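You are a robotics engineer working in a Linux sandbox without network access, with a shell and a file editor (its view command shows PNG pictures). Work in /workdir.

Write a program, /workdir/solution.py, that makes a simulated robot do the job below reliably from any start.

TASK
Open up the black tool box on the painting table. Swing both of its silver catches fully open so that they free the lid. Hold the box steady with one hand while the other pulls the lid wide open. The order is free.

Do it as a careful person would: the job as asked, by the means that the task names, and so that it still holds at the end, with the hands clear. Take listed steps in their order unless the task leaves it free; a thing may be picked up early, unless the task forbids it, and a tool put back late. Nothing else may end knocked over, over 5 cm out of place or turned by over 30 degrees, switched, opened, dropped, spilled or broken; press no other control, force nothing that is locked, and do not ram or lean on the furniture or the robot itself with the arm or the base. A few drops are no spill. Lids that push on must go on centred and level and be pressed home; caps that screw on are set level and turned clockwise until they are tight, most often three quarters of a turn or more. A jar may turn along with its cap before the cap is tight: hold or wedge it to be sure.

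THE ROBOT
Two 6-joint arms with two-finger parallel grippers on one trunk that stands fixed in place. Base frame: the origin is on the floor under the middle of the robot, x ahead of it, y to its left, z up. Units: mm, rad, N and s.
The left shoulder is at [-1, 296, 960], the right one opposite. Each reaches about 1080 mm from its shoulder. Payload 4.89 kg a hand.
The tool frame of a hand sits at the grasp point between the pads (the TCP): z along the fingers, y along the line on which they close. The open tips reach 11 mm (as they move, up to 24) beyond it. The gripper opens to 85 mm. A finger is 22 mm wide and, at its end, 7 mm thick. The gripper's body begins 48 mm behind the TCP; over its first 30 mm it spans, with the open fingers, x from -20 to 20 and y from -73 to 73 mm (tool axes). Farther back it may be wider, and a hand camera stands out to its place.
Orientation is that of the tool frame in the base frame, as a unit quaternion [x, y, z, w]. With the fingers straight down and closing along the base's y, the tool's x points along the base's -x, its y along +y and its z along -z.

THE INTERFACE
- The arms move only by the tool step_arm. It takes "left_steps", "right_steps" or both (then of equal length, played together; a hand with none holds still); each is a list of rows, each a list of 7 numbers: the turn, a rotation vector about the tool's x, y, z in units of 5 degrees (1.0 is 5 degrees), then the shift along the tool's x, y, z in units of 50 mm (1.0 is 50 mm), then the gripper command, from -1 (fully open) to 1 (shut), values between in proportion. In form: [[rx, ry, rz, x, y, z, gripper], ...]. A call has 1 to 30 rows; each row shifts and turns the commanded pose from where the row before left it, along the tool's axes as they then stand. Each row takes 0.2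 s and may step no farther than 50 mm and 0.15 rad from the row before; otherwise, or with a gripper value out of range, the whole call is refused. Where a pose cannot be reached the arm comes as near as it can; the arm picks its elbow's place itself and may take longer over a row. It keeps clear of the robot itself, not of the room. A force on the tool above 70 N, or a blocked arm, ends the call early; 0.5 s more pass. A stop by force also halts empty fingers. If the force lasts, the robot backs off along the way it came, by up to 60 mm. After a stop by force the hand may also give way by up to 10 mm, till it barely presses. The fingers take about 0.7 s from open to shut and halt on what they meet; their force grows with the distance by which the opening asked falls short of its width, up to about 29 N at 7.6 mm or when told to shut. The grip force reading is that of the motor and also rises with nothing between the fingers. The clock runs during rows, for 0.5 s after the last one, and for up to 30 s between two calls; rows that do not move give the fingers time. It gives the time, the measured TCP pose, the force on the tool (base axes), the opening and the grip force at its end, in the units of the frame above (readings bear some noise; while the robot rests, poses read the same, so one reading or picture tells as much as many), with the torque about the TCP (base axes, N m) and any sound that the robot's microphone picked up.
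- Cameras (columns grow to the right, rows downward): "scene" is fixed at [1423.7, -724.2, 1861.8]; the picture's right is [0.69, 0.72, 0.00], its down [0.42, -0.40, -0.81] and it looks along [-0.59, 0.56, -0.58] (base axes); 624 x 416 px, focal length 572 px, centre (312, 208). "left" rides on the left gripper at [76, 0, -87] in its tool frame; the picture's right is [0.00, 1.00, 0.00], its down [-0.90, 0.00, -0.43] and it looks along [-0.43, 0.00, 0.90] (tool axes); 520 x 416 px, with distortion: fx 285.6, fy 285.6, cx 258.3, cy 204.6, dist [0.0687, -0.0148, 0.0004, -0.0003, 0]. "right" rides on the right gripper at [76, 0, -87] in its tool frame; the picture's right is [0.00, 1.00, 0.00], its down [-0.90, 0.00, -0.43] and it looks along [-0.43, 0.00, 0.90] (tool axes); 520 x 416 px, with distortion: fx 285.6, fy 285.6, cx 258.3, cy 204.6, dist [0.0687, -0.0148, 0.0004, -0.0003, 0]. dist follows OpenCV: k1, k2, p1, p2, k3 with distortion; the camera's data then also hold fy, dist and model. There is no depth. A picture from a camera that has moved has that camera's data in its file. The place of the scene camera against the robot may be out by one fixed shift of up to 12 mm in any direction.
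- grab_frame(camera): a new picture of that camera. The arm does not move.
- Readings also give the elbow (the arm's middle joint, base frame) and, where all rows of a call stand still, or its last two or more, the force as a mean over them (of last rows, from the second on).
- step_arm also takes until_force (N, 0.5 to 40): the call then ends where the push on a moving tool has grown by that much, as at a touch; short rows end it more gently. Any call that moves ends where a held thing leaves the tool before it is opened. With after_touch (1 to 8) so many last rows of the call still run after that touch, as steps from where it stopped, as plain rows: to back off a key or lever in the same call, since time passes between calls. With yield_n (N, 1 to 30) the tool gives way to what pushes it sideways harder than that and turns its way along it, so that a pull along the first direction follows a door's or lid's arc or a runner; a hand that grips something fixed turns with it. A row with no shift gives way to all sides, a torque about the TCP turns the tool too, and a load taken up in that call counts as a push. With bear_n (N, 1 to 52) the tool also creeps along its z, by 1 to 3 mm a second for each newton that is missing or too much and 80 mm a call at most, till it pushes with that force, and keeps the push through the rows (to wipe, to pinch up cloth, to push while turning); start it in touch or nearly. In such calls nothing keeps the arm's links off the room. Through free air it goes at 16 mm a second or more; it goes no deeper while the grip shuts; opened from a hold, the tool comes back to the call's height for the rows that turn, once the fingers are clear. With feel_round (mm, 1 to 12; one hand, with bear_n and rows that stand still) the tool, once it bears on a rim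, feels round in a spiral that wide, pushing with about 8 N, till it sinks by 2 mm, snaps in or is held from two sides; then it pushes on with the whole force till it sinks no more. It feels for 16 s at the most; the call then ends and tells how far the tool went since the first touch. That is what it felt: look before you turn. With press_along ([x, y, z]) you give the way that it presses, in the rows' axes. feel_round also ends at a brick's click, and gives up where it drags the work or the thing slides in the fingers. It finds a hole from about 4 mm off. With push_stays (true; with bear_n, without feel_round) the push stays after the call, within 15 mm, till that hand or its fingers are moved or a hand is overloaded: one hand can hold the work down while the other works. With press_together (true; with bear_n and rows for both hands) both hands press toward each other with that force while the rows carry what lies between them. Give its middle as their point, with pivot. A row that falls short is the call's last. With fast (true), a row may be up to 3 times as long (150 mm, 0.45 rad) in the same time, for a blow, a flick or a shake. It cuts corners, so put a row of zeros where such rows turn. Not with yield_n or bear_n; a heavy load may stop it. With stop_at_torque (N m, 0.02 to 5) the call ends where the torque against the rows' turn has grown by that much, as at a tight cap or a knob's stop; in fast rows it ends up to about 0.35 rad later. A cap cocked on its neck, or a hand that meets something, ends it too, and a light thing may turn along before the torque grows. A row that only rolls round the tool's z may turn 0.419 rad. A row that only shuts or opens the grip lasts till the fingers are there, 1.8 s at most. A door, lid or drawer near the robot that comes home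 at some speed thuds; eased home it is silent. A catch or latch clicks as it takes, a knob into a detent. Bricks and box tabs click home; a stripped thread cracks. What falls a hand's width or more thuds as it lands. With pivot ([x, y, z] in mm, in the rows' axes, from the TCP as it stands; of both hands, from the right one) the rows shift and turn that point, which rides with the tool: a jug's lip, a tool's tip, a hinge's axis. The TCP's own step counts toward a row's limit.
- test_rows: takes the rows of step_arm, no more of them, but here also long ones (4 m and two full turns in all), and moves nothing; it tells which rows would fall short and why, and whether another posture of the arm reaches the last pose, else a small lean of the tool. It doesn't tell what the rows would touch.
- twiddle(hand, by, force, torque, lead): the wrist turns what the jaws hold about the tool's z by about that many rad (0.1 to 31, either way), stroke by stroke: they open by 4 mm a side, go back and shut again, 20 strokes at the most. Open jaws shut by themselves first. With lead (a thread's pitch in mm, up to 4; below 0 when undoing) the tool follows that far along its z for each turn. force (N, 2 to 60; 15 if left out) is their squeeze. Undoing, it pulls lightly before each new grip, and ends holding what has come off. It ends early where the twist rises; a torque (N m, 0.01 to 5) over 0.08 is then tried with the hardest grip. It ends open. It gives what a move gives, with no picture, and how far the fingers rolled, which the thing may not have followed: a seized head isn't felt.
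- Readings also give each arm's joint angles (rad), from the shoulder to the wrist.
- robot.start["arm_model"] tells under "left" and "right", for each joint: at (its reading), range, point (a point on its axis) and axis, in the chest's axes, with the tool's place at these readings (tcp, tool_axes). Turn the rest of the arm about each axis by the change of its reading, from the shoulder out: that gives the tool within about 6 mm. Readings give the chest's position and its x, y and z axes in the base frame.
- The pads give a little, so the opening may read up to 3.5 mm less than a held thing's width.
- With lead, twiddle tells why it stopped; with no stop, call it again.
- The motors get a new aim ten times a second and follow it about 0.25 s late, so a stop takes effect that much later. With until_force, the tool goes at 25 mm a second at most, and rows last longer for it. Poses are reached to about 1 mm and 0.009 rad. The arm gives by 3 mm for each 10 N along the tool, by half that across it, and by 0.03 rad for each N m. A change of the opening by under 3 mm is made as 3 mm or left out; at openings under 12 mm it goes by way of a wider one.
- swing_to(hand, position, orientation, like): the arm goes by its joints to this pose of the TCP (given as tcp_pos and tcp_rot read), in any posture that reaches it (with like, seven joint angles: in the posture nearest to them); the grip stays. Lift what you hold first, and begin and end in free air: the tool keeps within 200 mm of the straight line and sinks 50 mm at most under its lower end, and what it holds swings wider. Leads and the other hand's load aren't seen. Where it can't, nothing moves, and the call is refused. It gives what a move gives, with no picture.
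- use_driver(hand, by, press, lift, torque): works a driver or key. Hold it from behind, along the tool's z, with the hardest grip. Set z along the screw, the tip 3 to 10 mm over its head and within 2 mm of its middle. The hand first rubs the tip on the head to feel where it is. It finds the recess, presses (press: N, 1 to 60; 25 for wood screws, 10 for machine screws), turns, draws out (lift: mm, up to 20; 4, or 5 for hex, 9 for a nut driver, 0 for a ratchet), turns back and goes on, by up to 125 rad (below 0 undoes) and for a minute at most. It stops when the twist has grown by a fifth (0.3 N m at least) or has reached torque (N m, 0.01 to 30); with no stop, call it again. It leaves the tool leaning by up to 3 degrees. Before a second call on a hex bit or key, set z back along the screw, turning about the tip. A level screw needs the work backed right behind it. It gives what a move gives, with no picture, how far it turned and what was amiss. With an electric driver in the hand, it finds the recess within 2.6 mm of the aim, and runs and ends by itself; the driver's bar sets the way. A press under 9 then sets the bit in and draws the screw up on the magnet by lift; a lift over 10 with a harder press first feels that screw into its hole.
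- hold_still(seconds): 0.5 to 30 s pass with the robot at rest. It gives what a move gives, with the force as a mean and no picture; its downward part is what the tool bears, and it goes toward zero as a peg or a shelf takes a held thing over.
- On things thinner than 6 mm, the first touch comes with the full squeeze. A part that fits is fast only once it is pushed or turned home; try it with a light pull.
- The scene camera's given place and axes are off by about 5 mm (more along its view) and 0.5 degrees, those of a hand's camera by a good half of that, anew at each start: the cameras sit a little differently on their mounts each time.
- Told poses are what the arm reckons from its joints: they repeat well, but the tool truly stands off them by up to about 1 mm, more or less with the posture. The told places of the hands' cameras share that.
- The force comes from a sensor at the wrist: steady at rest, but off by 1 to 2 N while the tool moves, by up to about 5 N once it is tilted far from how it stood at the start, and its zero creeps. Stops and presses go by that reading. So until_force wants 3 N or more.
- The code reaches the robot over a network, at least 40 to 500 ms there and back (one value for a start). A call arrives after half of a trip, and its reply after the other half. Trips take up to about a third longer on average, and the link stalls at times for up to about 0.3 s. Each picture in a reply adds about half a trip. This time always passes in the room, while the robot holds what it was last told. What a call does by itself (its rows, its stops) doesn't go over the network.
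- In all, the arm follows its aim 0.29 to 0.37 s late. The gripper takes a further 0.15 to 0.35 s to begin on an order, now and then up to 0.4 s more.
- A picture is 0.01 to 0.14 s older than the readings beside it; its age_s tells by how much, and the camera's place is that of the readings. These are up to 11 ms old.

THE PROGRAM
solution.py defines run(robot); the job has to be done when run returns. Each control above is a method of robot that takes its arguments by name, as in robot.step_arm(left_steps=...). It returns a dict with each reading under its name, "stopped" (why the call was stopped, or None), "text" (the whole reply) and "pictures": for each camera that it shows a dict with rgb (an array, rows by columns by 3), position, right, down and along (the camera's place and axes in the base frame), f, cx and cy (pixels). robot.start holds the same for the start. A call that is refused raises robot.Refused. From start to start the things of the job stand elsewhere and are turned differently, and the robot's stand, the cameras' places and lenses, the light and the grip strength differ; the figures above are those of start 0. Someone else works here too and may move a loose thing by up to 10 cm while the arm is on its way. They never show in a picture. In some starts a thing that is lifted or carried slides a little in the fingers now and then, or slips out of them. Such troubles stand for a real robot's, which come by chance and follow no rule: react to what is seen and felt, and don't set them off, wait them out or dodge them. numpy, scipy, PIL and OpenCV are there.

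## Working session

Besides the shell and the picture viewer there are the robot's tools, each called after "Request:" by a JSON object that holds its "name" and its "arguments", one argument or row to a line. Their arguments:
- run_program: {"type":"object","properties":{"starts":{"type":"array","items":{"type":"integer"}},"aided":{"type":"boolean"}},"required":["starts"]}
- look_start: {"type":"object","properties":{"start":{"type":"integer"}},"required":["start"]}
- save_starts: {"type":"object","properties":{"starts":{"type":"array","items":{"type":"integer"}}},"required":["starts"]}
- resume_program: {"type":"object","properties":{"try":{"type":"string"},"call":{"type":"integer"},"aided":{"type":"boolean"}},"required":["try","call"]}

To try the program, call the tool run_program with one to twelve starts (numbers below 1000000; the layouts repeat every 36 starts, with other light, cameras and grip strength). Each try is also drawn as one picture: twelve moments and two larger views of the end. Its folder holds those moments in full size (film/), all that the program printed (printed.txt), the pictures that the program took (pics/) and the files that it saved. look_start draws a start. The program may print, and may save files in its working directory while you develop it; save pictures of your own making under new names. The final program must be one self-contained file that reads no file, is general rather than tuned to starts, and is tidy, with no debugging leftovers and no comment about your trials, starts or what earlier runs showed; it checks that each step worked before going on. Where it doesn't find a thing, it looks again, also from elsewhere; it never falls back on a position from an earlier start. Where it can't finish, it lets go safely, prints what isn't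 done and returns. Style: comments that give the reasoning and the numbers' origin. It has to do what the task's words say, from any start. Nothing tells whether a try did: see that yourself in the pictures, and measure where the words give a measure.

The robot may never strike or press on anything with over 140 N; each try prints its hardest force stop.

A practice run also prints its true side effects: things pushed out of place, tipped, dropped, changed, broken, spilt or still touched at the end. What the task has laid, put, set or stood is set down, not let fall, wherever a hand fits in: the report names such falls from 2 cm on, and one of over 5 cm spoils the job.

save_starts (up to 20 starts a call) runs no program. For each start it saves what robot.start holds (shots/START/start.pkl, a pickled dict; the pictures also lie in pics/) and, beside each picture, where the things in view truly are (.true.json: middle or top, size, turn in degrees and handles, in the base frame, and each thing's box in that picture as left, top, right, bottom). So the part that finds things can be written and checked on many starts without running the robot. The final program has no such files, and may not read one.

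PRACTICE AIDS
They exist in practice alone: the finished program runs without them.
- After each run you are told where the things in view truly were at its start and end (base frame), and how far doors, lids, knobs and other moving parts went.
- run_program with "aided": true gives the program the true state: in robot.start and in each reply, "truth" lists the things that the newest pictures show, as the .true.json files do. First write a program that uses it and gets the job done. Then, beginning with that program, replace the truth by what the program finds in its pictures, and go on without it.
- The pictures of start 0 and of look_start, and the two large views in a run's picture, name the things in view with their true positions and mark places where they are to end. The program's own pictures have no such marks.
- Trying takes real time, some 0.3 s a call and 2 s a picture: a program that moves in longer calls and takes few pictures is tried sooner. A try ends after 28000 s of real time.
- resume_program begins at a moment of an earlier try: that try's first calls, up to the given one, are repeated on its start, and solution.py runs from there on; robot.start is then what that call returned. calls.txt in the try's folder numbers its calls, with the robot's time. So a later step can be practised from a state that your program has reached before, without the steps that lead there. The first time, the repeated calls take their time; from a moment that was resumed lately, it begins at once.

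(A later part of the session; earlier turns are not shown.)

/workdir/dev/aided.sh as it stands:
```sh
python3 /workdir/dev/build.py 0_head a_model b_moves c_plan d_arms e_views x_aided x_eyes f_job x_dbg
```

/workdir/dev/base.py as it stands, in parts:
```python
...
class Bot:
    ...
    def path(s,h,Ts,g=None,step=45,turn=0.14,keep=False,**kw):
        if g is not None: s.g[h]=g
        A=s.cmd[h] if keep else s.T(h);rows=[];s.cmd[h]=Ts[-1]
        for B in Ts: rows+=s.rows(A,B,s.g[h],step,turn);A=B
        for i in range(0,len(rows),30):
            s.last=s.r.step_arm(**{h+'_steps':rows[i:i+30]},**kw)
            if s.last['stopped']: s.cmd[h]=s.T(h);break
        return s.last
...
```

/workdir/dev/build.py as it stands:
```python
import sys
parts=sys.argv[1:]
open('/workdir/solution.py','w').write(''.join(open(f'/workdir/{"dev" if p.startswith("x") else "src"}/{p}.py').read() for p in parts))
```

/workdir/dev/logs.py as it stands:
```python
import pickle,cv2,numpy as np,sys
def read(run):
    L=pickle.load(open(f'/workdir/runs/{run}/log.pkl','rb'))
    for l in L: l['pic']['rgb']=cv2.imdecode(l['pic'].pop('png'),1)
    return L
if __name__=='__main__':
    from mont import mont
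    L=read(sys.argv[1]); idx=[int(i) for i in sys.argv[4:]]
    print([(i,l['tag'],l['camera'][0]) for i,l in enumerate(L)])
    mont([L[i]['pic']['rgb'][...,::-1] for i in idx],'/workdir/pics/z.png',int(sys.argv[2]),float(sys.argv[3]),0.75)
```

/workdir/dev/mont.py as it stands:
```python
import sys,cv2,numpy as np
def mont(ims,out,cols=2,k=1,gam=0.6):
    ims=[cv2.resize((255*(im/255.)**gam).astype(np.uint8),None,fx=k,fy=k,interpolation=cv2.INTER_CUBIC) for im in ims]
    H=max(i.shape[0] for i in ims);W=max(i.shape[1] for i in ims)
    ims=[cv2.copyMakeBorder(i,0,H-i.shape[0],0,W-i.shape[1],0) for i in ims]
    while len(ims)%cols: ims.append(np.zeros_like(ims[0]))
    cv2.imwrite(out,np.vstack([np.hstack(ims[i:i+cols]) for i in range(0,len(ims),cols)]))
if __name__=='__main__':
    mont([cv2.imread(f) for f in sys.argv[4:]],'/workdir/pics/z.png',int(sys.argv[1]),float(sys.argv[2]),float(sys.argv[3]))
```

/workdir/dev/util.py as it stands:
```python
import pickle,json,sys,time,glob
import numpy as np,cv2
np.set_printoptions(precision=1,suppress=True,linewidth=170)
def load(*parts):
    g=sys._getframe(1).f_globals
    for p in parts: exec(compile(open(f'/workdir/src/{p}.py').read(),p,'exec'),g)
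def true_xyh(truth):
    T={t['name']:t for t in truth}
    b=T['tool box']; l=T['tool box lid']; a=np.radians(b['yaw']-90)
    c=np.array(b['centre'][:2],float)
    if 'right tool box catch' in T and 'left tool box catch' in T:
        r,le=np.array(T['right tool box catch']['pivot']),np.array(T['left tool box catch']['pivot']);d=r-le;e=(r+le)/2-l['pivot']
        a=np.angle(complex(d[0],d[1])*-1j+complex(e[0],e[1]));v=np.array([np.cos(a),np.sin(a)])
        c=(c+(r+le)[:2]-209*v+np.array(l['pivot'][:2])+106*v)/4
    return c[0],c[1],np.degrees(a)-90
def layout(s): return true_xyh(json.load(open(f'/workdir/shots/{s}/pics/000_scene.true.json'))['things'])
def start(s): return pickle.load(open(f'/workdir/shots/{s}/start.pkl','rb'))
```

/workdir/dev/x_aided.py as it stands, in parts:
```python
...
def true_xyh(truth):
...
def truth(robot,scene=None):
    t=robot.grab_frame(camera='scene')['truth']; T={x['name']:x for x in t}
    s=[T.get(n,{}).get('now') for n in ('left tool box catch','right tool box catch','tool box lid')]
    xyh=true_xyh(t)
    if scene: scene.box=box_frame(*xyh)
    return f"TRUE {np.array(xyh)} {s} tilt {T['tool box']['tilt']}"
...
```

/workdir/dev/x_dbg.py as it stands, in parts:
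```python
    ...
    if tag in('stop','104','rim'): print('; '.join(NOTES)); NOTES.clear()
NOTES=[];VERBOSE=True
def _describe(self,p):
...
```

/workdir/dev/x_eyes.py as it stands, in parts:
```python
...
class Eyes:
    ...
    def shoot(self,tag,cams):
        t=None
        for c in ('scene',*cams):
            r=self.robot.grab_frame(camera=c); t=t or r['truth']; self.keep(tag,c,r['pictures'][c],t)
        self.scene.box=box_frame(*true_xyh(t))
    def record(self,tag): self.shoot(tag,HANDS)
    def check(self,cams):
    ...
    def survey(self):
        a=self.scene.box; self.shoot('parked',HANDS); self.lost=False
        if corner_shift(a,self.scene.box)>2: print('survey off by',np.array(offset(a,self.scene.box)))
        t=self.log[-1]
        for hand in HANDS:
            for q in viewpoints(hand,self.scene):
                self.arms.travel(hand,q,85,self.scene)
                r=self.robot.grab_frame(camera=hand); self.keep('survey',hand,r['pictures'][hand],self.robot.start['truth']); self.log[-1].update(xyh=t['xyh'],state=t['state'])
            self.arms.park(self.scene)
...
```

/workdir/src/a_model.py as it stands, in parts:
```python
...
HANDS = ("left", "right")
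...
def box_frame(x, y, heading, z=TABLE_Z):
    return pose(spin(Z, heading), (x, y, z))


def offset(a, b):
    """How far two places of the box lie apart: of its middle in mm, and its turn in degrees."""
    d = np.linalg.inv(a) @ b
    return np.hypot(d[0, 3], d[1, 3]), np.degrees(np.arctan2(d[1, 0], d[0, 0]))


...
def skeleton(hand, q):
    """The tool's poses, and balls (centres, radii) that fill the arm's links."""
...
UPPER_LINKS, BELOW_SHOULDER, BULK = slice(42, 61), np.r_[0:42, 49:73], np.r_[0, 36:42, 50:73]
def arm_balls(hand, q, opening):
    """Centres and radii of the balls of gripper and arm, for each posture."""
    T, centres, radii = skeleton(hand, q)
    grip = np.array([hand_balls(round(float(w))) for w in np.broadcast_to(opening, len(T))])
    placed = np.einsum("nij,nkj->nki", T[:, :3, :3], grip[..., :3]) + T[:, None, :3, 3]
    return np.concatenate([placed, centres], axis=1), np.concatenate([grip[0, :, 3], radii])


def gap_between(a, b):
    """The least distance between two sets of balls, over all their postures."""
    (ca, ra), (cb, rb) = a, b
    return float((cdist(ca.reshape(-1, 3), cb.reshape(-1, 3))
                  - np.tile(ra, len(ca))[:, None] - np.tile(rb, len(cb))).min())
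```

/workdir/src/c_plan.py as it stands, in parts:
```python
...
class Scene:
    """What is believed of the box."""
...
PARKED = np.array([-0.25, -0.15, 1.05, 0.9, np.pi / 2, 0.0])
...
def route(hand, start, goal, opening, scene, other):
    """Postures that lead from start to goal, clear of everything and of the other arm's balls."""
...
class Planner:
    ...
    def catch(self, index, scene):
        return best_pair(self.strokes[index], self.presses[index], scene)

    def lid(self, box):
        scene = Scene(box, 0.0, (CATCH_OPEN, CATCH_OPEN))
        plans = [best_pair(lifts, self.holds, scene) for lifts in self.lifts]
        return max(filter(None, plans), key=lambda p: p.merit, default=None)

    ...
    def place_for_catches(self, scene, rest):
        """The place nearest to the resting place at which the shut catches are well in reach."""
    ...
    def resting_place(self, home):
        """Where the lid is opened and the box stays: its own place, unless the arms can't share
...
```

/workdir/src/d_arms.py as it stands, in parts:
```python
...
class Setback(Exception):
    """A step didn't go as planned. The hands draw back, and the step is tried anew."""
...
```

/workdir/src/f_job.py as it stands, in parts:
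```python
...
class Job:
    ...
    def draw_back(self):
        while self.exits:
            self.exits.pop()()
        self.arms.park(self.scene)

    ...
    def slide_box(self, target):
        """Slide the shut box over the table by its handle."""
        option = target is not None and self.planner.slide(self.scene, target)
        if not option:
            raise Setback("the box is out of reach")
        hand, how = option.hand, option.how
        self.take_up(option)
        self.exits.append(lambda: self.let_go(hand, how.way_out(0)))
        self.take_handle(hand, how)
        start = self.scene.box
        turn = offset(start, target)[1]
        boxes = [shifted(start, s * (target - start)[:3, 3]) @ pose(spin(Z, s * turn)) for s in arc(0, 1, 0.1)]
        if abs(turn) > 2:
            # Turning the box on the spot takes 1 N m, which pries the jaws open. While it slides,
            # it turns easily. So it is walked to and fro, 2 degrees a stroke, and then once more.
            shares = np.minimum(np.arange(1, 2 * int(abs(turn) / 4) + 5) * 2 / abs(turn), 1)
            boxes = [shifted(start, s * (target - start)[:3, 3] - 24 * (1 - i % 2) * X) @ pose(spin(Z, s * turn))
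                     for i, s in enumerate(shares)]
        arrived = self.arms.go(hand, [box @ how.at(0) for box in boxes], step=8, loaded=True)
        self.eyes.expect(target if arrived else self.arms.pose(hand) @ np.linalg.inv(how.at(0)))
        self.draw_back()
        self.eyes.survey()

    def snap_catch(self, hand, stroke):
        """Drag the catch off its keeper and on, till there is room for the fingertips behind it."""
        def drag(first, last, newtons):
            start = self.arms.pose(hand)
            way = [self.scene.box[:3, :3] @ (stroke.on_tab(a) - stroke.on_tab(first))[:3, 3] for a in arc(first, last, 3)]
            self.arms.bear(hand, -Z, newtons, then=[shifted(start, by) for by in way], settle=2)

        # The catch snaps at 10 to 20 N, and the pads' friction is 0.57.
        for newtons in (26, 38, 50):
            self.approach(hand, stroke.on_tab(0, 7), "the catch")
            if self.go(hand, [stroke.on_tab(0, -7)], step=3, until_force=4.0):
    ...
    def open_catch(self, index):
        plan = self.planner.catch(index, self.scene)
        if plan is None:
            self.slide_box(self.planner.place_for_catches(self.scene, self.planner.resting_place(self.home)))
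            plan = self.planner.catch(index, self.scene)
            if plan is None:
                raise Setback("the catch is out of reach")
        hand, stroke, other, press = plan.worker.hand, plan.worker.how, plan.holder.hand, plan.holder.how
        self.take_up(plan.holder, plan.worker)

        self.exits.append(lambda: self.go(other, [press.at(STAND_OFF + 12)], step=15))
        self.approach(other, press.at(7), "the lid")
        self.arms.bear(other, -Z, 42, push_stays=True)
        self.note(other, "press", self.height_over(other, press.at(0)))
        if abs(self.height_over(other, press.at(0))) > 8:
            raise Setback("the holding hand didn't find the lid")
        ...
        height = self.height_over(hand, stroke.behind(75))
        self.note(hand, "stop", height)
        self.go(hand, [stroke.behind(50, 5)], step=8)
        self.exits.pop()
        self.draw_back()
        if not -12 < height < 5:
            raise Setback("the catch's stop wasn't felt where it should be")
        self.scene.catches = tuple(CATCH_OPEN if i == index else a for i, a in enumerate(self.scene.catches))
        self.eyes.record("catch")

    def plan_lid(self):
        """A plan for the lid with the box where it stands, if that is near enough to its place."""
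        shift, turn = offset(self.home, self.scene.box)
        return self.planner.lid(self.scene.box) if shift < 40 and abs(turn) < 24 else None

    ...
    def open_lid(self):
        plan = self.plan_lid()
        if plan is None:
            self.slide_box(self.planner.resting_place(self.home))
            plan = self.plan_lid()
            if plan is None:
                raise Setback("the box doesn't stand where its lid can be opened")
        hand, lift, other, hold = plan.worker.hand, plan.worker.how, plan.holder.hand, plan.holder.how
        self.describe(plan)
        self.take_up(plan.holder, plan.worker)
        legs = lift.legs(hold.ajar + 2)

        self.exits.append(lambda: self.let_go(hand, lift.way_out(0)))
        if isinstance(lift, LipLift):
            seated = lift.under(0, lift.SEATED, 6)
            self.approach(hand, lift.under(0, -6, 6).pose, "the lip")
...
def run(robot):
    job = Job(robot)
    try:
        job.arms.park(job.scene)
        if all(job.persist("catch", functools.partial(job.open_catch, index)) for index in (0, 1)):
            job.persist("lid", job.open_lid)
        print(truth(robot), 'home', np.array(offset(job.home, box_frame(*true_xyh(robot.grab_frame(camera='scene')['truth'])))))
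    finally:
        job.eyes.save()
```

Request:
{"name": "run_program", "arguments": {
  "starts": [7,13,19,31],
  "aided": true
}}

```text
start 7: the program ran to its end; ended at 254 s after 105 calls; force stops 0; side effects: none; picture: runs/024_start7/film.png
truly, at the start (base frame, mm): left tool box catch middle [859.0, 163.0, 1046.0], turned to 0.0 degrees (shut 0.0, open 70.0); right tool box catch middle [718.0, -53.0, 1046.0], turned to 0.0 degrees (shut 0.0, open 70.0); tool box middle [883.0, -6.0, 961.0], turned -123.0 degrees; tool box lid middle [880.0, -4.0, 1086.0], turned to -0.0 degrees (shut 0.0, open 105.0)
truly, at the end (base frame, mm): left tool box catch middle [838.0, 178.0, 1014.0], turned to 70.0 degrees (shut 0.0, open 70.0); right tool box catch middle [695.0, -37.0, 1014.0], turned to 70.0 degrees (shut 0.0, open 70.0); tool box middle [886.0, -9.0, 962.0], turned -124.0 degrees; tool box lid middle [1032.0, -105.0, 1139.0], turned to 105.0 degrees (shut 0.0, open 105.0)
truly, parts that move: left tool box catch turns from 0 (shut) to 70 (open) degrees: 0 at the start, 0 to 70 on the way, 70 at the end; right tool box catch turns from 0 (shut) to 70 (open) degrees: 0 at the start, 0 to 70 on the way, 70 at the end; tool box lid turns from 0 (shut) to 105 (open) degrees: -0 at the start, -0 to 105 on the way, 105 at the end
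r press -0.4 F[2 0 42] w0; l tab -3.1 F[-2 1 25] w0; l snap 7.2 F[-2 8 22] w0; l freed 0.6 F[-2 8 8] w0; l stop -4.2 F[-1 1 17] w0
r press -0.5 F[3 -1 42] w0; l tab -2.3 F[0 3 26] w0; l snap 7.4 F[-3 11 24] w0; l freed 0.7 F[-3 12 10] w0; l stop -5.6 F[1 2 16] w0
lid 6.0 right (25, (12, 0, 15), 0) holder [195. 100.] [-0.2 -0.9 -0.4] [-0.1 -0.4  0.9] 12
r engaged F[-2 2 0] w83 [0. 0.]-0.0; l brace F[0 5 0] w0 [-0.2 -1.8]-0.0; r ajar -2.6 F[-2 4 -3] w84 [-0.2 -0.2]13.3; l ajar F[-1 5 0] w0 [-0.2 -0.2]13.3; l rim -1.0 F[1 0 20] w0 [-0.2 -0.2]13.4
r leg F[0 1 3] w14 [-0.5 0.3]58.7; l 104 F[2 0 20] w0
r leg F[-4 2 5] w11 [-0.5 0.3]101.1; l 104 F[2 0 20] w0
TRUE [886.2  -8.5  56.5] [70.0, 70.0, 105.0] tilt 0 home [ 4.2 -0.5]

start 13: the program ran to its end; ended at 368 s after 162 calls; force stops 0; side effects: none; picture: runs/024_start13/film.png
truly, at the start (base frame, mm): left tool box catch middle [983.0, -23.0, 1046.0], turned to 0.0 degrees (shut 0.0, open 70.0); right tool box catch middle [835.0, 188.0, 1046.0], turned to 0.0 degrees (shut 0.0, open 70.0); tool box middle [817.0, 18.0, 961.0], turned 125.0 degrees; tool box lid middle [820.0, 20.0, 1086.0], turned to -0.0 degrees (shut 0.0, open 105.0)
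truly, at the end (base frame, mm): left tool box catch middle [1006.0, 34.0, 1014.0], turned to 70.0 degrees (shut 0.0, open 70.0); right tool box catch middle [814.0, 205.0, 1014.0], turned to 70.0 degrees (shut 0.0, open 70.0); tool box middle [815.0, 12.0, 962.0], turned 138.0 degrees; tool box lid middle [698.0, -118.0, 1139.0], turned to 105.0 degrees (shut 0.0, open 105.0)
truly, parts that move: left tool box catch turns from 0 (shut) to 70 (open) degrees: 0 at the start, 0 to 70 on the way, 70 at the end; right tool box catch turns from 0 (shut) to 70 (open) degrees: 0 at the start, 0 to 70 on the way, 70 at the end; tool box lid turns from 0 (shut) to 105 (open) degrees: -0 at the start, -0 to 105 on the way, 105 at the end
r press -0.4 F[1 5 41] w0; l tab -2.3 F[0 0 26] w0; l snap 6.8 F[1 7 25] w0; l freed 5.4 F[2 12 11] w0; l stop -5.0 F[-2 -2 17] w0
slide by [43.5 13. ]
survey off by [1.5 0.3]
r press -0.6 F[3 1 42] w0; l tab -1.1 F[7 3 26] w0; l snap 6.4 F[11 10 22] w0; l freed 2.6 F[7 12 8] w0; l stop -4.3 F[3 1 16] w0
slide by [42.3 -0.3]
survey off by [3.9 0.3]
lid 5.9 right [ 0.8  0.  -0.6] holder [-230.   72.] [ 1.   0.  -0.3] [0.3 0.  1. ] 14
r engaged F[-1 -1 3] w22 [-0.1 -0.2]-0.0; l brace F[0 2 -2] w0 [0.2 -0.2]-0.0; r ajar -5.9 F[-3 2 -3] w22 [-0.2 -2. ]14.0; l ajar F[2 1 -2] w0 [-0.2 -2. ]14.0; l rim -0.6 F[4 4 22] w0 [0.7 -2.2]14.5
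r leg F[1 4 -4] w22 [0.7 -2.2]58.7; l 104 F[3 4 19] w0
r leg F[0 -1 0] w22 [0.5 -2.7]102.4; l 104 F[4 4 21] w0
TRUE [814.9  12.3 -41.6] [70.0, 70.0, 105.0] tilt 0 home [ 6.4 13.3]

start 19: the program ran to its end; ended at 425 s after 168 calls; force stops 0; side effects: none; picture: runs/024_start19/film.png
truly, at the start (base frame, mm): left tool box catch middle [939.0, 2.0, 1046.0], turned to 0.0 degrees (shut 0.0, open 70.0); right tool box catch middle [1045.0, 237.0, 1046.0], turned to 0.0 degrees (shut 0.0, open 70.0); tool box middle [889.0, 166.0, 961.0], turned 66.0 degrees; tool box lid middle [892.0, 165.0, 1086.0], turned to -0.0 degrees (shut 0.0, open 105.0)
truly, at the end (base frame, mm): left tool box catch middle [946.0, -16.0, 1014.0], turned to 70.0 degrees (shut 0.0, open 70.0); right tool box catch middle [1078.0, 206.0, 1014.0], turned to 70.0 degrees (shut 0.0, open 70.0); tool box middle [888.0, 168.0, 962.0], turned 59.0 degrees; tool box lid middle [738.0, 258.0, 1139.0], turned to 105.0 degrees (shut 0.0, open 105.0)
truly, parts that move: left tool box catch turns from 0 (shut) to 70 (open) degrees: 0 at the start, 0 to 70 on the way, 70 at the end; right tool box catch turns from 0 (shut) to 70 (open) degrees: 0 at the start, 0 to 70 on the way, 70 at the end; tool box lid turns from 0 (shut) to 105 (open) degrees: -0 at the start, -0 to 105 on the way, 105 at the end
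slide by [203.9  -7. ]
survey off by [ 3.8 -0.4]
r press -0.8 F[0 2 43] w0; l tab -1.0 F[-2 1 25] w0; l snap 7.6 F[-2 8 19] w0; l freed -4.8 F[-3 8 5] w0; l stop -3.1 F[-1 -1 16] w0
l press -0.4 F[0 -4 42] w0; r tab -1.3 F[1 -1 25] w0; r snap 7.4 F[0 6 24] w0; r freed 6.5 F[-3 9 10] w0; r stop -4.4 F[-1 2 15] w0
slide by [203.2   0.4]
survey off by [2.5 0.3]
lid 5.4 left [-0.9  0.  -0.5] holder [230.  72.] [-1.   0.  -0.3] [-0.3  0.   1. ] 14
  ! 357.2 ["left hand out of reach, approached as far as the arm can: row 27 (row 27: the arm would meet the robot's body;"]
l engaged F[-4 1 1] w22 [-0.2 0.6]-0.0; r brace F[8 2 3] w0 [-0.9 0.4]-0.0; l ajar -6.8 F[0 1 -5] w22 [0.2 -0.9]15.1; r ajar F[4 2 3] w0 [-0. -1.]15.1; r rim -0.8 F[-1 3 18] w0 [-0.2 -0.8]15.3
l leg F[1 4 -3] w22 [-0.2 -0.8]59.8; r 104 F[-1 4 20] w0
l leg F[-3 -2 1] w22 [-0.2 -0.8]104.2; r 104 F[-1 4 20] w0
TRUE [ 888.6  168.2 -120.8] [70.0, 70.0, 105.0] tilt 0 home [ 2.7 -6.6]

start 31: the program ran to its end; ended at 463 s after 207 calls; force stops 0; side effects: none; picture: runs/024_start31/film.png
truly, at the start (base frame, mm): left tool box catch middle [1022.0, -202.0, 1046.0], turned to 0.0 degrees (shut 0.0, open 70.0); right tool box catch middle [866.0, 4.0, 1046.0], turned to 0.0 degrees (shut 0.0, open 70.0); tool box middle [854.0, -167.0, 961.0], turned 127.0 degrees; tool box lid middle [857.0, -165.0, 1086.0], turned to -0.0 degrees (shut 0.0, open 105.0)
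truly, at the end (base frame, mm): left tool box catch middle [1040.0, -178.0, 1014.0], turned to 70.0 degrees (shut 0.0, open 70.0); right tool box catch middle [882.0, 26.0, 1014.0], turned to 70.0 degrees (shut 0.0, open 70.0); tool box middle [848.0, -164.0, 962.0], turned 128.0 degrees; tool box lid middle [710.0, -271.0, 1139.0], turned to 105.0 degrees (shut 0.0, open 105.0)
truly, parts that move: left tool box catch turns from 0 (shut) to 70 (open) degrees: 0 at the start, 0 to 70 on the way, 70 at the end; right tool box catch turns from 0 (shut) to 70 (open) degrees: 0 at the start, 0 to 70 on the way, 70 at the end; tool box lid turns from 0 (shut) to 105 (open) degrees: -0 at the start, -0 to 105 on the way, 105 at the end
r press -0.7 F[2 0 43] w0; l tab -1.1 F[1 -2 26] w0; l snap 7.3 F[4 6 22] w0; l freed 2.7 F[5 7 9] w0; l stop -4.2 F[2 -4 17] w0
slide by [167.9  -0. ]
survey off by [13.4  0.7]
catch: the catch is out of reach
slide by [13.4 -0.7]
survey off by [2.4 0.3]
l press -0.9 F[2 -4 43] w0; r tab -1.1 F[1 2 26] w0; r snap 7.9 F[2 10 20] w0; r freed -5.6 F[1 8 5] w0; r stop -3.2 F[0 -4 16] w0
slide by [166.4  -0.3]
survey off by [10.6  0.5]
lid 6.8 right [ 0.8 -0.1 -0.6] holder [-230.   72.] [ 1.   0.  -0.3] [ 0. -1.  0.] 14
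r engaged F[1 0 5] w22 [-0.  0.7]-0.0; l brace F[-3 -6 -2] w0 [0.1 0.5]-0.0; r ajar -12.5 F[-1 0 -7] w22 [1.1 -1.9]14.1; l ajar F[-1 -6 -2] w0 [1.1 -1.9]14.1; l rim 4.9 F[1 -3 21] w0 [1.1 -1.9]14.4
r leg F[3 4 2] w22 [0.6 -2.4]58.9; l 104 F[1 -4 20] w0
r leg F[3 -4 6] w22 [0.7 -2.6]103.5; l 104 F[1 -3 19] w0
TRUE [ 848.1 -164.   -52.3] [70.0, 70.0, 105.0] tilt 0 home [6.5 0.7]
```

```bash
cd /workdir && grep -n " 35[0-9]\.\| 34[0-9]\.\| 36[0-9]\." runs/024_start19/calls.txt; python3 - <<'E'
import sys; sys.path.insert(0,'/workdir/dev')
from util import *
from logs import read
load('0_head','a_model','b_moves','c_plan','d_arms','e_views')
L=read('024_start19'); l=[l for l in L if l['tag']=='check'][-1]
sc=Scene(box_frame(*l['xyh']),0,(70,70)); P=Planner(); p=P.lid(sc.box)
np.set_printoptions(precision=2)
print(p.worker.q[0],np.delete(l['reading']['left_joint angles'],2),p.holder.q[0])
q=route('left',PARKED,p.worker.q[0],46,sc,arm_balls('right',p.holder.q[0],0))
T=skeleton('left',q)[0]
for a,t in list(zip(q,T))[::6]: print(a,t[:3,3].round())
E
```

```text
132:132 341.9 s step_arm
133:133 349.2 s step_arm
134:134 350.9 s step_arm
135:135 357.2 s step_arm
136:136 357.4 s grab_frame
137:137 357.8 s grab_frame
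138:138 358.1 s grab_frame
139:139 361.6 s step_arm
140:140 362.9 s step_arm
141:141 365.4 s step_arm
142:142 365.6 s grab_frame
143:143 368.7 s step_arm
[ 0.37  0.96  0.44  1.68  2.59 -1.89] [ 0.36  0.94  0.44  1.67  2.57 -1.88] [-0.09  0.69  1.68  3.35  0.53  2.62]
[-0.25 -0.15  1.05  0.9   1.57  0.  ] [ 426.  375. 1382.]
[-0.19 -0.05  0.96  1.    1.63 -0.24] [ 484.  382. 1393.]
[-0.14  0.05  0.87  1.09  1.7  -0.47] [ 544.  382. 1402.]
[-0.08  0.15  0.78  1.19  1.76 -0.71] [ 602.  374. 1409.]
[-0.02  0.26  0.69  1.28  1.82 -0.94] [ 659.  359. 1414.]
[ 0.04  0.36  0.59  1.38  1.89 -1.18] [ 712.  338. 1416.]
[ 0.09  0.46  0.5   1.47  1.95 -1.42] [ 760.  310. 1417.]
[ 0.18  0.61  0.48  1.53  2.14 -1.56] [ 815.  282. 1348.]
[ 0.27  0.78  0.46  1.6   2.37 -1.73] [ 864.  234. 1264.]
[ 0.37  0.96  0.44  1.68  2.59 -1.89] [ 892.  172. 1178.]
```

```bash
cd /workdir && python3 - <<'E'
import sys; sys.path.insert(0,'/workdir/dev')
from util import *
from logs import read
load('0_head','a_model','b_moves','c_plan','d_arms','e_views')
L=read('024_start19'); l=[l for l in L if l['tag']=='check'][-1]
sc=Scene(box_frame(*l['xyh']),0,(70,70)); P=Planner(); p=P.lid(sc.box)
np.set_printoptions(precision=2)
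for i,q in enumerate(p.worker.q):
    b=arm_balls('left',q,46); c,r=b
    own=np.linalg.norm(c[:,36:42,None]-c[:,None,UPPER_LINKS],axis=-1)-r[36:42,None]-r[UPPER_LINKS]
    print(i,q,round(gap_between(b,arm_balls('right',p.holder.q[0],0))),round(gap_between(b,p.holder.balls)),own.min().round())
from mont import mont
mont([x['pic']['rgb'][...,::-1] for x in [l for l in L if l['tag']=='check'][-3:]],'pics/z.png',3,1,0.75)
E
cat > dev/x_e1.py <<'E'

def run(robot):
    print(robot.start['text'])
E
python3 dev/build.py 0_head a_model b_moves c_plan d_arms x_aided x_e1
```

```text
0 [ 0.37  0.96  0.44  1.68  2.59 -1.89] 179 106 37.0
1 [ 0.37  0.94  0.62  1.84  2.59 -1.89] 144 68 37.0
2 [ 0.36  0.78  0.91  2.22  2.55 -1.88] 181 116 40.0
3 [ 0.35  0.66  1.15  2.57  2.5  -1.85] 220 161 44.0
4 [ 0.33  0.58  1.35  2.91  2.46 -1.8 ] 256 203 47.0
5 [ 0.31  0.53  1.52  3.24  2.41 -1.74] 279 224 49.0
6 [ 0.29  0.53  1.66  3.57  2.38 -1.66] 295 242 46.0
7 [ 0.28  0.57  1.75  3.89  2.36 -1.57] 307 259 34.0
8 [ 0.27  0.66  1.78  4.19  2.35 -1.47] 316 273 16.0
9 [ 0.25  0.63  1.89  4.27  2.33 -1.47] 348 300 14.0
```

View /workdir/pics/z.png

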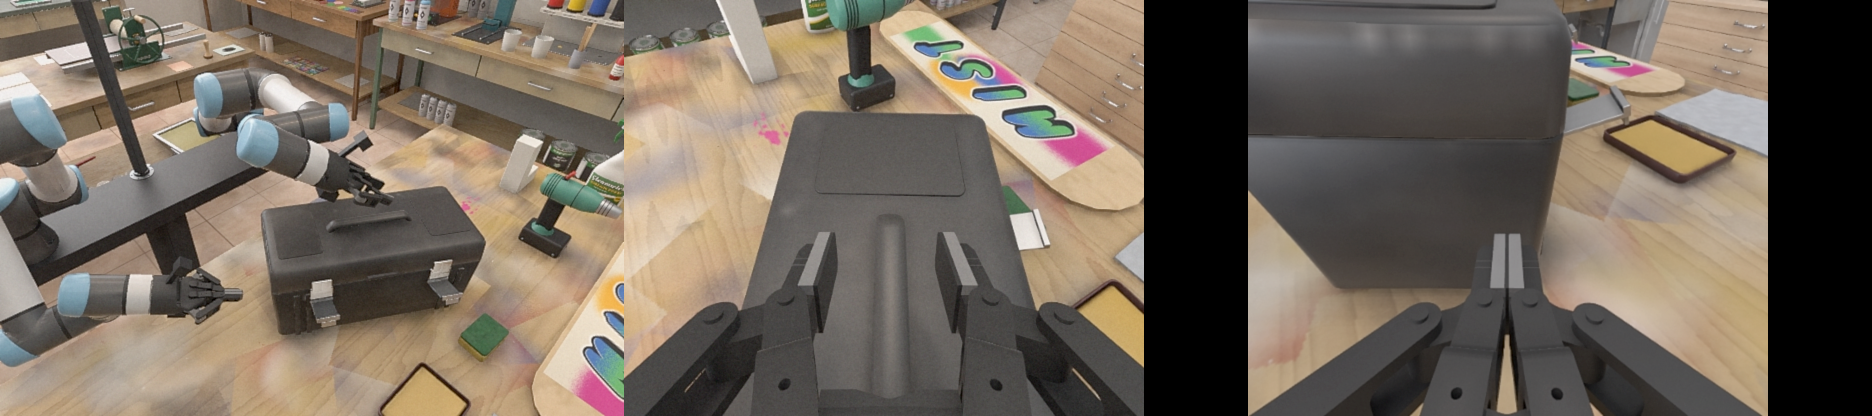

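Request:
{"name": "resume_program", "arguments": {
  "try": "runs/024_start19",
  "call": 135,
  "aided": true
}}

```text
start 19: the program ran to its end; ended at 357 s after 0 calls; force stops 0; side effects: none; picture: runs/025_start19/film.png
truly, at the start (base frame, mm): left tool box catch middle [939.0, 2.0, 1046.0], turned to 0.0 degrees (shut 0.0, open 70.0); right tool box catch middle [1045.0, 237.0, 1046.0], turned to 0.0 degrees (shut 0.0, open 70.0); tool box middle [889.0, 166.0, 961.0], turned 66.0 degrees; tool box lid middle [892.0, 165.0, 1086.0], turned to -0.0 degrees (shut 0.0, open 105.0)
truly, at the end (base frame, mm): left tool box catch middle [943.0, -20.0, 1014.0], turned to 70.0 degrees (shut 0.0, open 70.0); right tool box catch middle [1076.0, 201.0, 1014.0], turned to 70.0 degrees (shut 0.0, open 70.0); tool box middle [887.0, 164.0, 962.0], turned 59.0 degrees; tool box lid middle [890.0, 163.0, 1086.0], turned to -0.0 degrees (shut 0.0, open 105.0); sanding block middle [1160.0, -220.0, 895.0], turned 90.0 degrees; sponge middle [1170.0, 250.0, 896.0]; varnish dish middle [1170.0, 30.0, 889.0], turned 90.0 degrees; primer dish middle [970.0, -510.0, 889.0], turned 90.0 degrees
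truly, parts that move: left tool box catch turns from 0 (shut) to 70 (open) degrees: 0 at the start, 0 to 70 on the way, 70 at the end; right tool box catch turns from 0 (shut) to 70 (open) degrees: 0 at the start, 0 to 70 on the way, 70 at the end; tool box lid turns from 0 (shut) to 105 (open) degrees: -0 at the start, -0 to -0 on the way, -0 at the end
time_s: 357.2
left_tcp_pos: [890.4, 177.9, 1184.8]
left_tcp_rot: [0.753, 0.438, 0.431, -0.237]
left_contact_force: [0.9, 1.1, 0.9]
left_wrist_torque: [-0.33, 0.24, -0.13]
left_grip_width: 46.4
left_grasp_force: 0.0
left_joint angles: [0.365, 0.944, 0.0, 0.44, 1.669, 2.574, -1.88]
left_elbow: [379.1, 291.0, 1209.0]
left hand out of reach, approached as far as the arm can: row 27 (row 27: the arm would meet the robot's body; short by 9.0 mm and 0.035 rad)
right_tcp_pos: [788.0, -138.3, 1024.9]
right_tcp_rot: [0.693, 0.396, 0.523, -0.298]
right_contact_force: [0.4, -2.5, 3.4]
right_wrist_torque: [-0.25, 0.19, 0.21]
right_grip_width: 0.0
right_grasp_force: 34.6
right_joint angles: [-0.087, 0.689, 0.0, 1.676, 3.349, 0.522, 2.618]
right_elbow: [329.9, -435.9, 1288.0]
left joints allow a turn about the tool's z of: [1.047, -4.887]
chest position: [0.1, -0.1, 960.0]
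chest axes: [[1.0, -0.0001, 0.0], [0.0001, 1.0, 0.0001], [0.0, -0.0001, 1.0]]
```

```bash
cd /workdir && for r in runs/01[89]* runs/02*; do echo $r $(stat -c %y $r/solution.py | cut -c12-19) $(stat -c %y $r/film.png | cut -c12-19) $(ls $r/pics/*.png 2>/dev/null| wc -l); done; python3 - <<'E'
import sys; sys.path.insert(0,'/workdir/dev')
from util import *
load('0_head','a_model','b_moves','c_plan','d_arms','e_views')
np.set_printoptions(precision=0)
for q,w in (([0.365,0.944,0.44,1.669,2.574,-1.88],46),([0.37,0.96,0.44,1.68,2.59,-1.89],46),([0.37,0.94,0.62,1.84,2.59,-1.89],46),([0.27,0.66,1.78,4.19,2.35,-1.47],46),([0.25,0.63,1.89,4.27,2.33,-1.47],46)):
    c,r=arm_balls('left',np.array(q),w)
    d=np.linalg.norm(c[0,:42,None]-c[0,None,42:65],axis=-1)-r[:42,None]-r[42:65]
    print(d.min(0), np.unravel_index(d.argmin(),d.shape))
    print('  wrist3', (np.linalg.norm(c[0,69:73,None]-c[0,None,42:62],axis=-1)-r[69:73,None]-r[42:62]).min())
E
```

```text
runs/018_start0 00:14:54 00:00:00 16
runs/018_start13 00:14:55 00:00:00 19
runs/018_start7 00:14:53 00:00:00 9
runs/019_start0 00:47:26 00:00:00 61
runs/019_start13 00:47:27 00:00:00 98
runs/019_start7 00:47:27 00:00:00 41
runs/020_start13 01:17:56 00:00:00 14
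runs/021_start7 01:24:52 00:00:00 26
runs/022_start7 01:40:06 00:00:00 22
runs/023_start7 01:43:23 00:00:00 18
runs/024_start13 01:52:15 00:00:00 61
runs/024_start19 01:52:11 00:00:00 61
runs/024_start31 01:52:12 00:00:00 78
runs/024_start7 01:52:14 00:00:00 41
runs/025_start19 02:27:09 00:00:00 0
[781. 715. 650. 586. 524. 464. 407. 376. 384. 405. 393. 345. 297. 250. 203. 156. 111.  68.  32.  26.  34.  46.  76.] (np.int64(29), np.int64(19))
  wrist3 32.29212902194952
[782. 716. 651. 587. 525. 465. 407. 376. 384. 405. 394. 345. 297. 250. 202. 156. 110.  67.  31.  24.  33.  46.  76.] (np.int64(29), np.int64(19))
  wrist3 31.399539327363115
[768. 705. 642. 581. 523. 467. 416. 385. 393. 414. 403. 354. 306. 258. 210. 162. 116.  71.  31.  24.  33.  46.  76.] (np.int64(29), np.int64(19))
  wrist3 31.399539327363115
[495. 443. 395. 354. 320. 298. 288. 254. 265. 286. 272. 225. 179. 134.  91.  52.  24.  16.  33.  25.  36.  53.  76.] (np.int64(39), np.int64(17))
  wrist3 33.708218183991875
[462. 411. 366. 328. 300. 284. 281. 249. 259. 278. 267. 220. 173. 128.  85.  47.  20.  14.  34.  26.  37.  54.  76.] (np.int64(39), np.int64(17))
  wrist3 32.047430720360396
```

```bash
cd /workdir && python3 - <<'E'
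p='src/f_job.py'; s=open(p).read()
s=s.replace('''        self.draw_back()
        self.eyes.survey()

''','''        self.draw_back()
        self.eyes.follow_up()

    def arrange(self, plan, place):
        """A plan for a step. Without one, the box is slid first, and again if it lagged in the jaws."""
        for _ in range(3):
            found = plan()
            if found:
                return found
            self.slide_box(place())
        raise Setback("the box can't be brought within reach")

''')
a=s.index('        plan = self.planner.catch(index, self.scene)\n        if plan is None:\n            self.slide'); b=s.index('        hand, stroke, other, press')
s=s[:a]+'''        plan = self.arrange(lambda: self.planner.catch(index, self.scene),
                            lambda: self.planner.place_for_catches(self.scene, self.planner.resting_place(self.home)))
'''+s[b:]
a=s.index('        plan = self.plan_lid()\n        if plan is None:\n            self.slide'); b=s.index('        hand, lift, other, hold')
s=s[:a]+'''        plan = self.arrange(self.plan_lid, lambda: self.planner.resting_place(self.home))
'''+s[b:]
s=s.replace('''        self.eyes.record("catch")\n''','')
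s=s.replace('''print(truth(robot), 'home', np.array(offset(job.home, box_frame(*true_xyh(robot.grab_frame(camera='scene')['truth'])))))''','''print('home', np.array(offset(job.home, job.scene.box)))''')
open(p,'w').write(s)
p='dev/x_eyes.py'; s=open(p).read()
s=s.replace("def record(self,tag): self.shoot(tag,HANDS)","""def record(self,tag): self.shoot(tag,())
    def follow_up(self):
        a=self.scene.box; self.shoot('slid',()); print('slide off by',np.array(offset(a,self.scene.box)))""")
s=s.replace("self.shoot('parked',HANDS)","self.shoot('parked',())")
open(p,'w').write(s)
E
sed -i 's/VERBOSE=True/VERBOSE=False/; s/l\[:110\]/l[:150]/' dev/x_dbg.py; sh dev/aided.sh; python3 -c "import solution"
```

```text
(no output)
```

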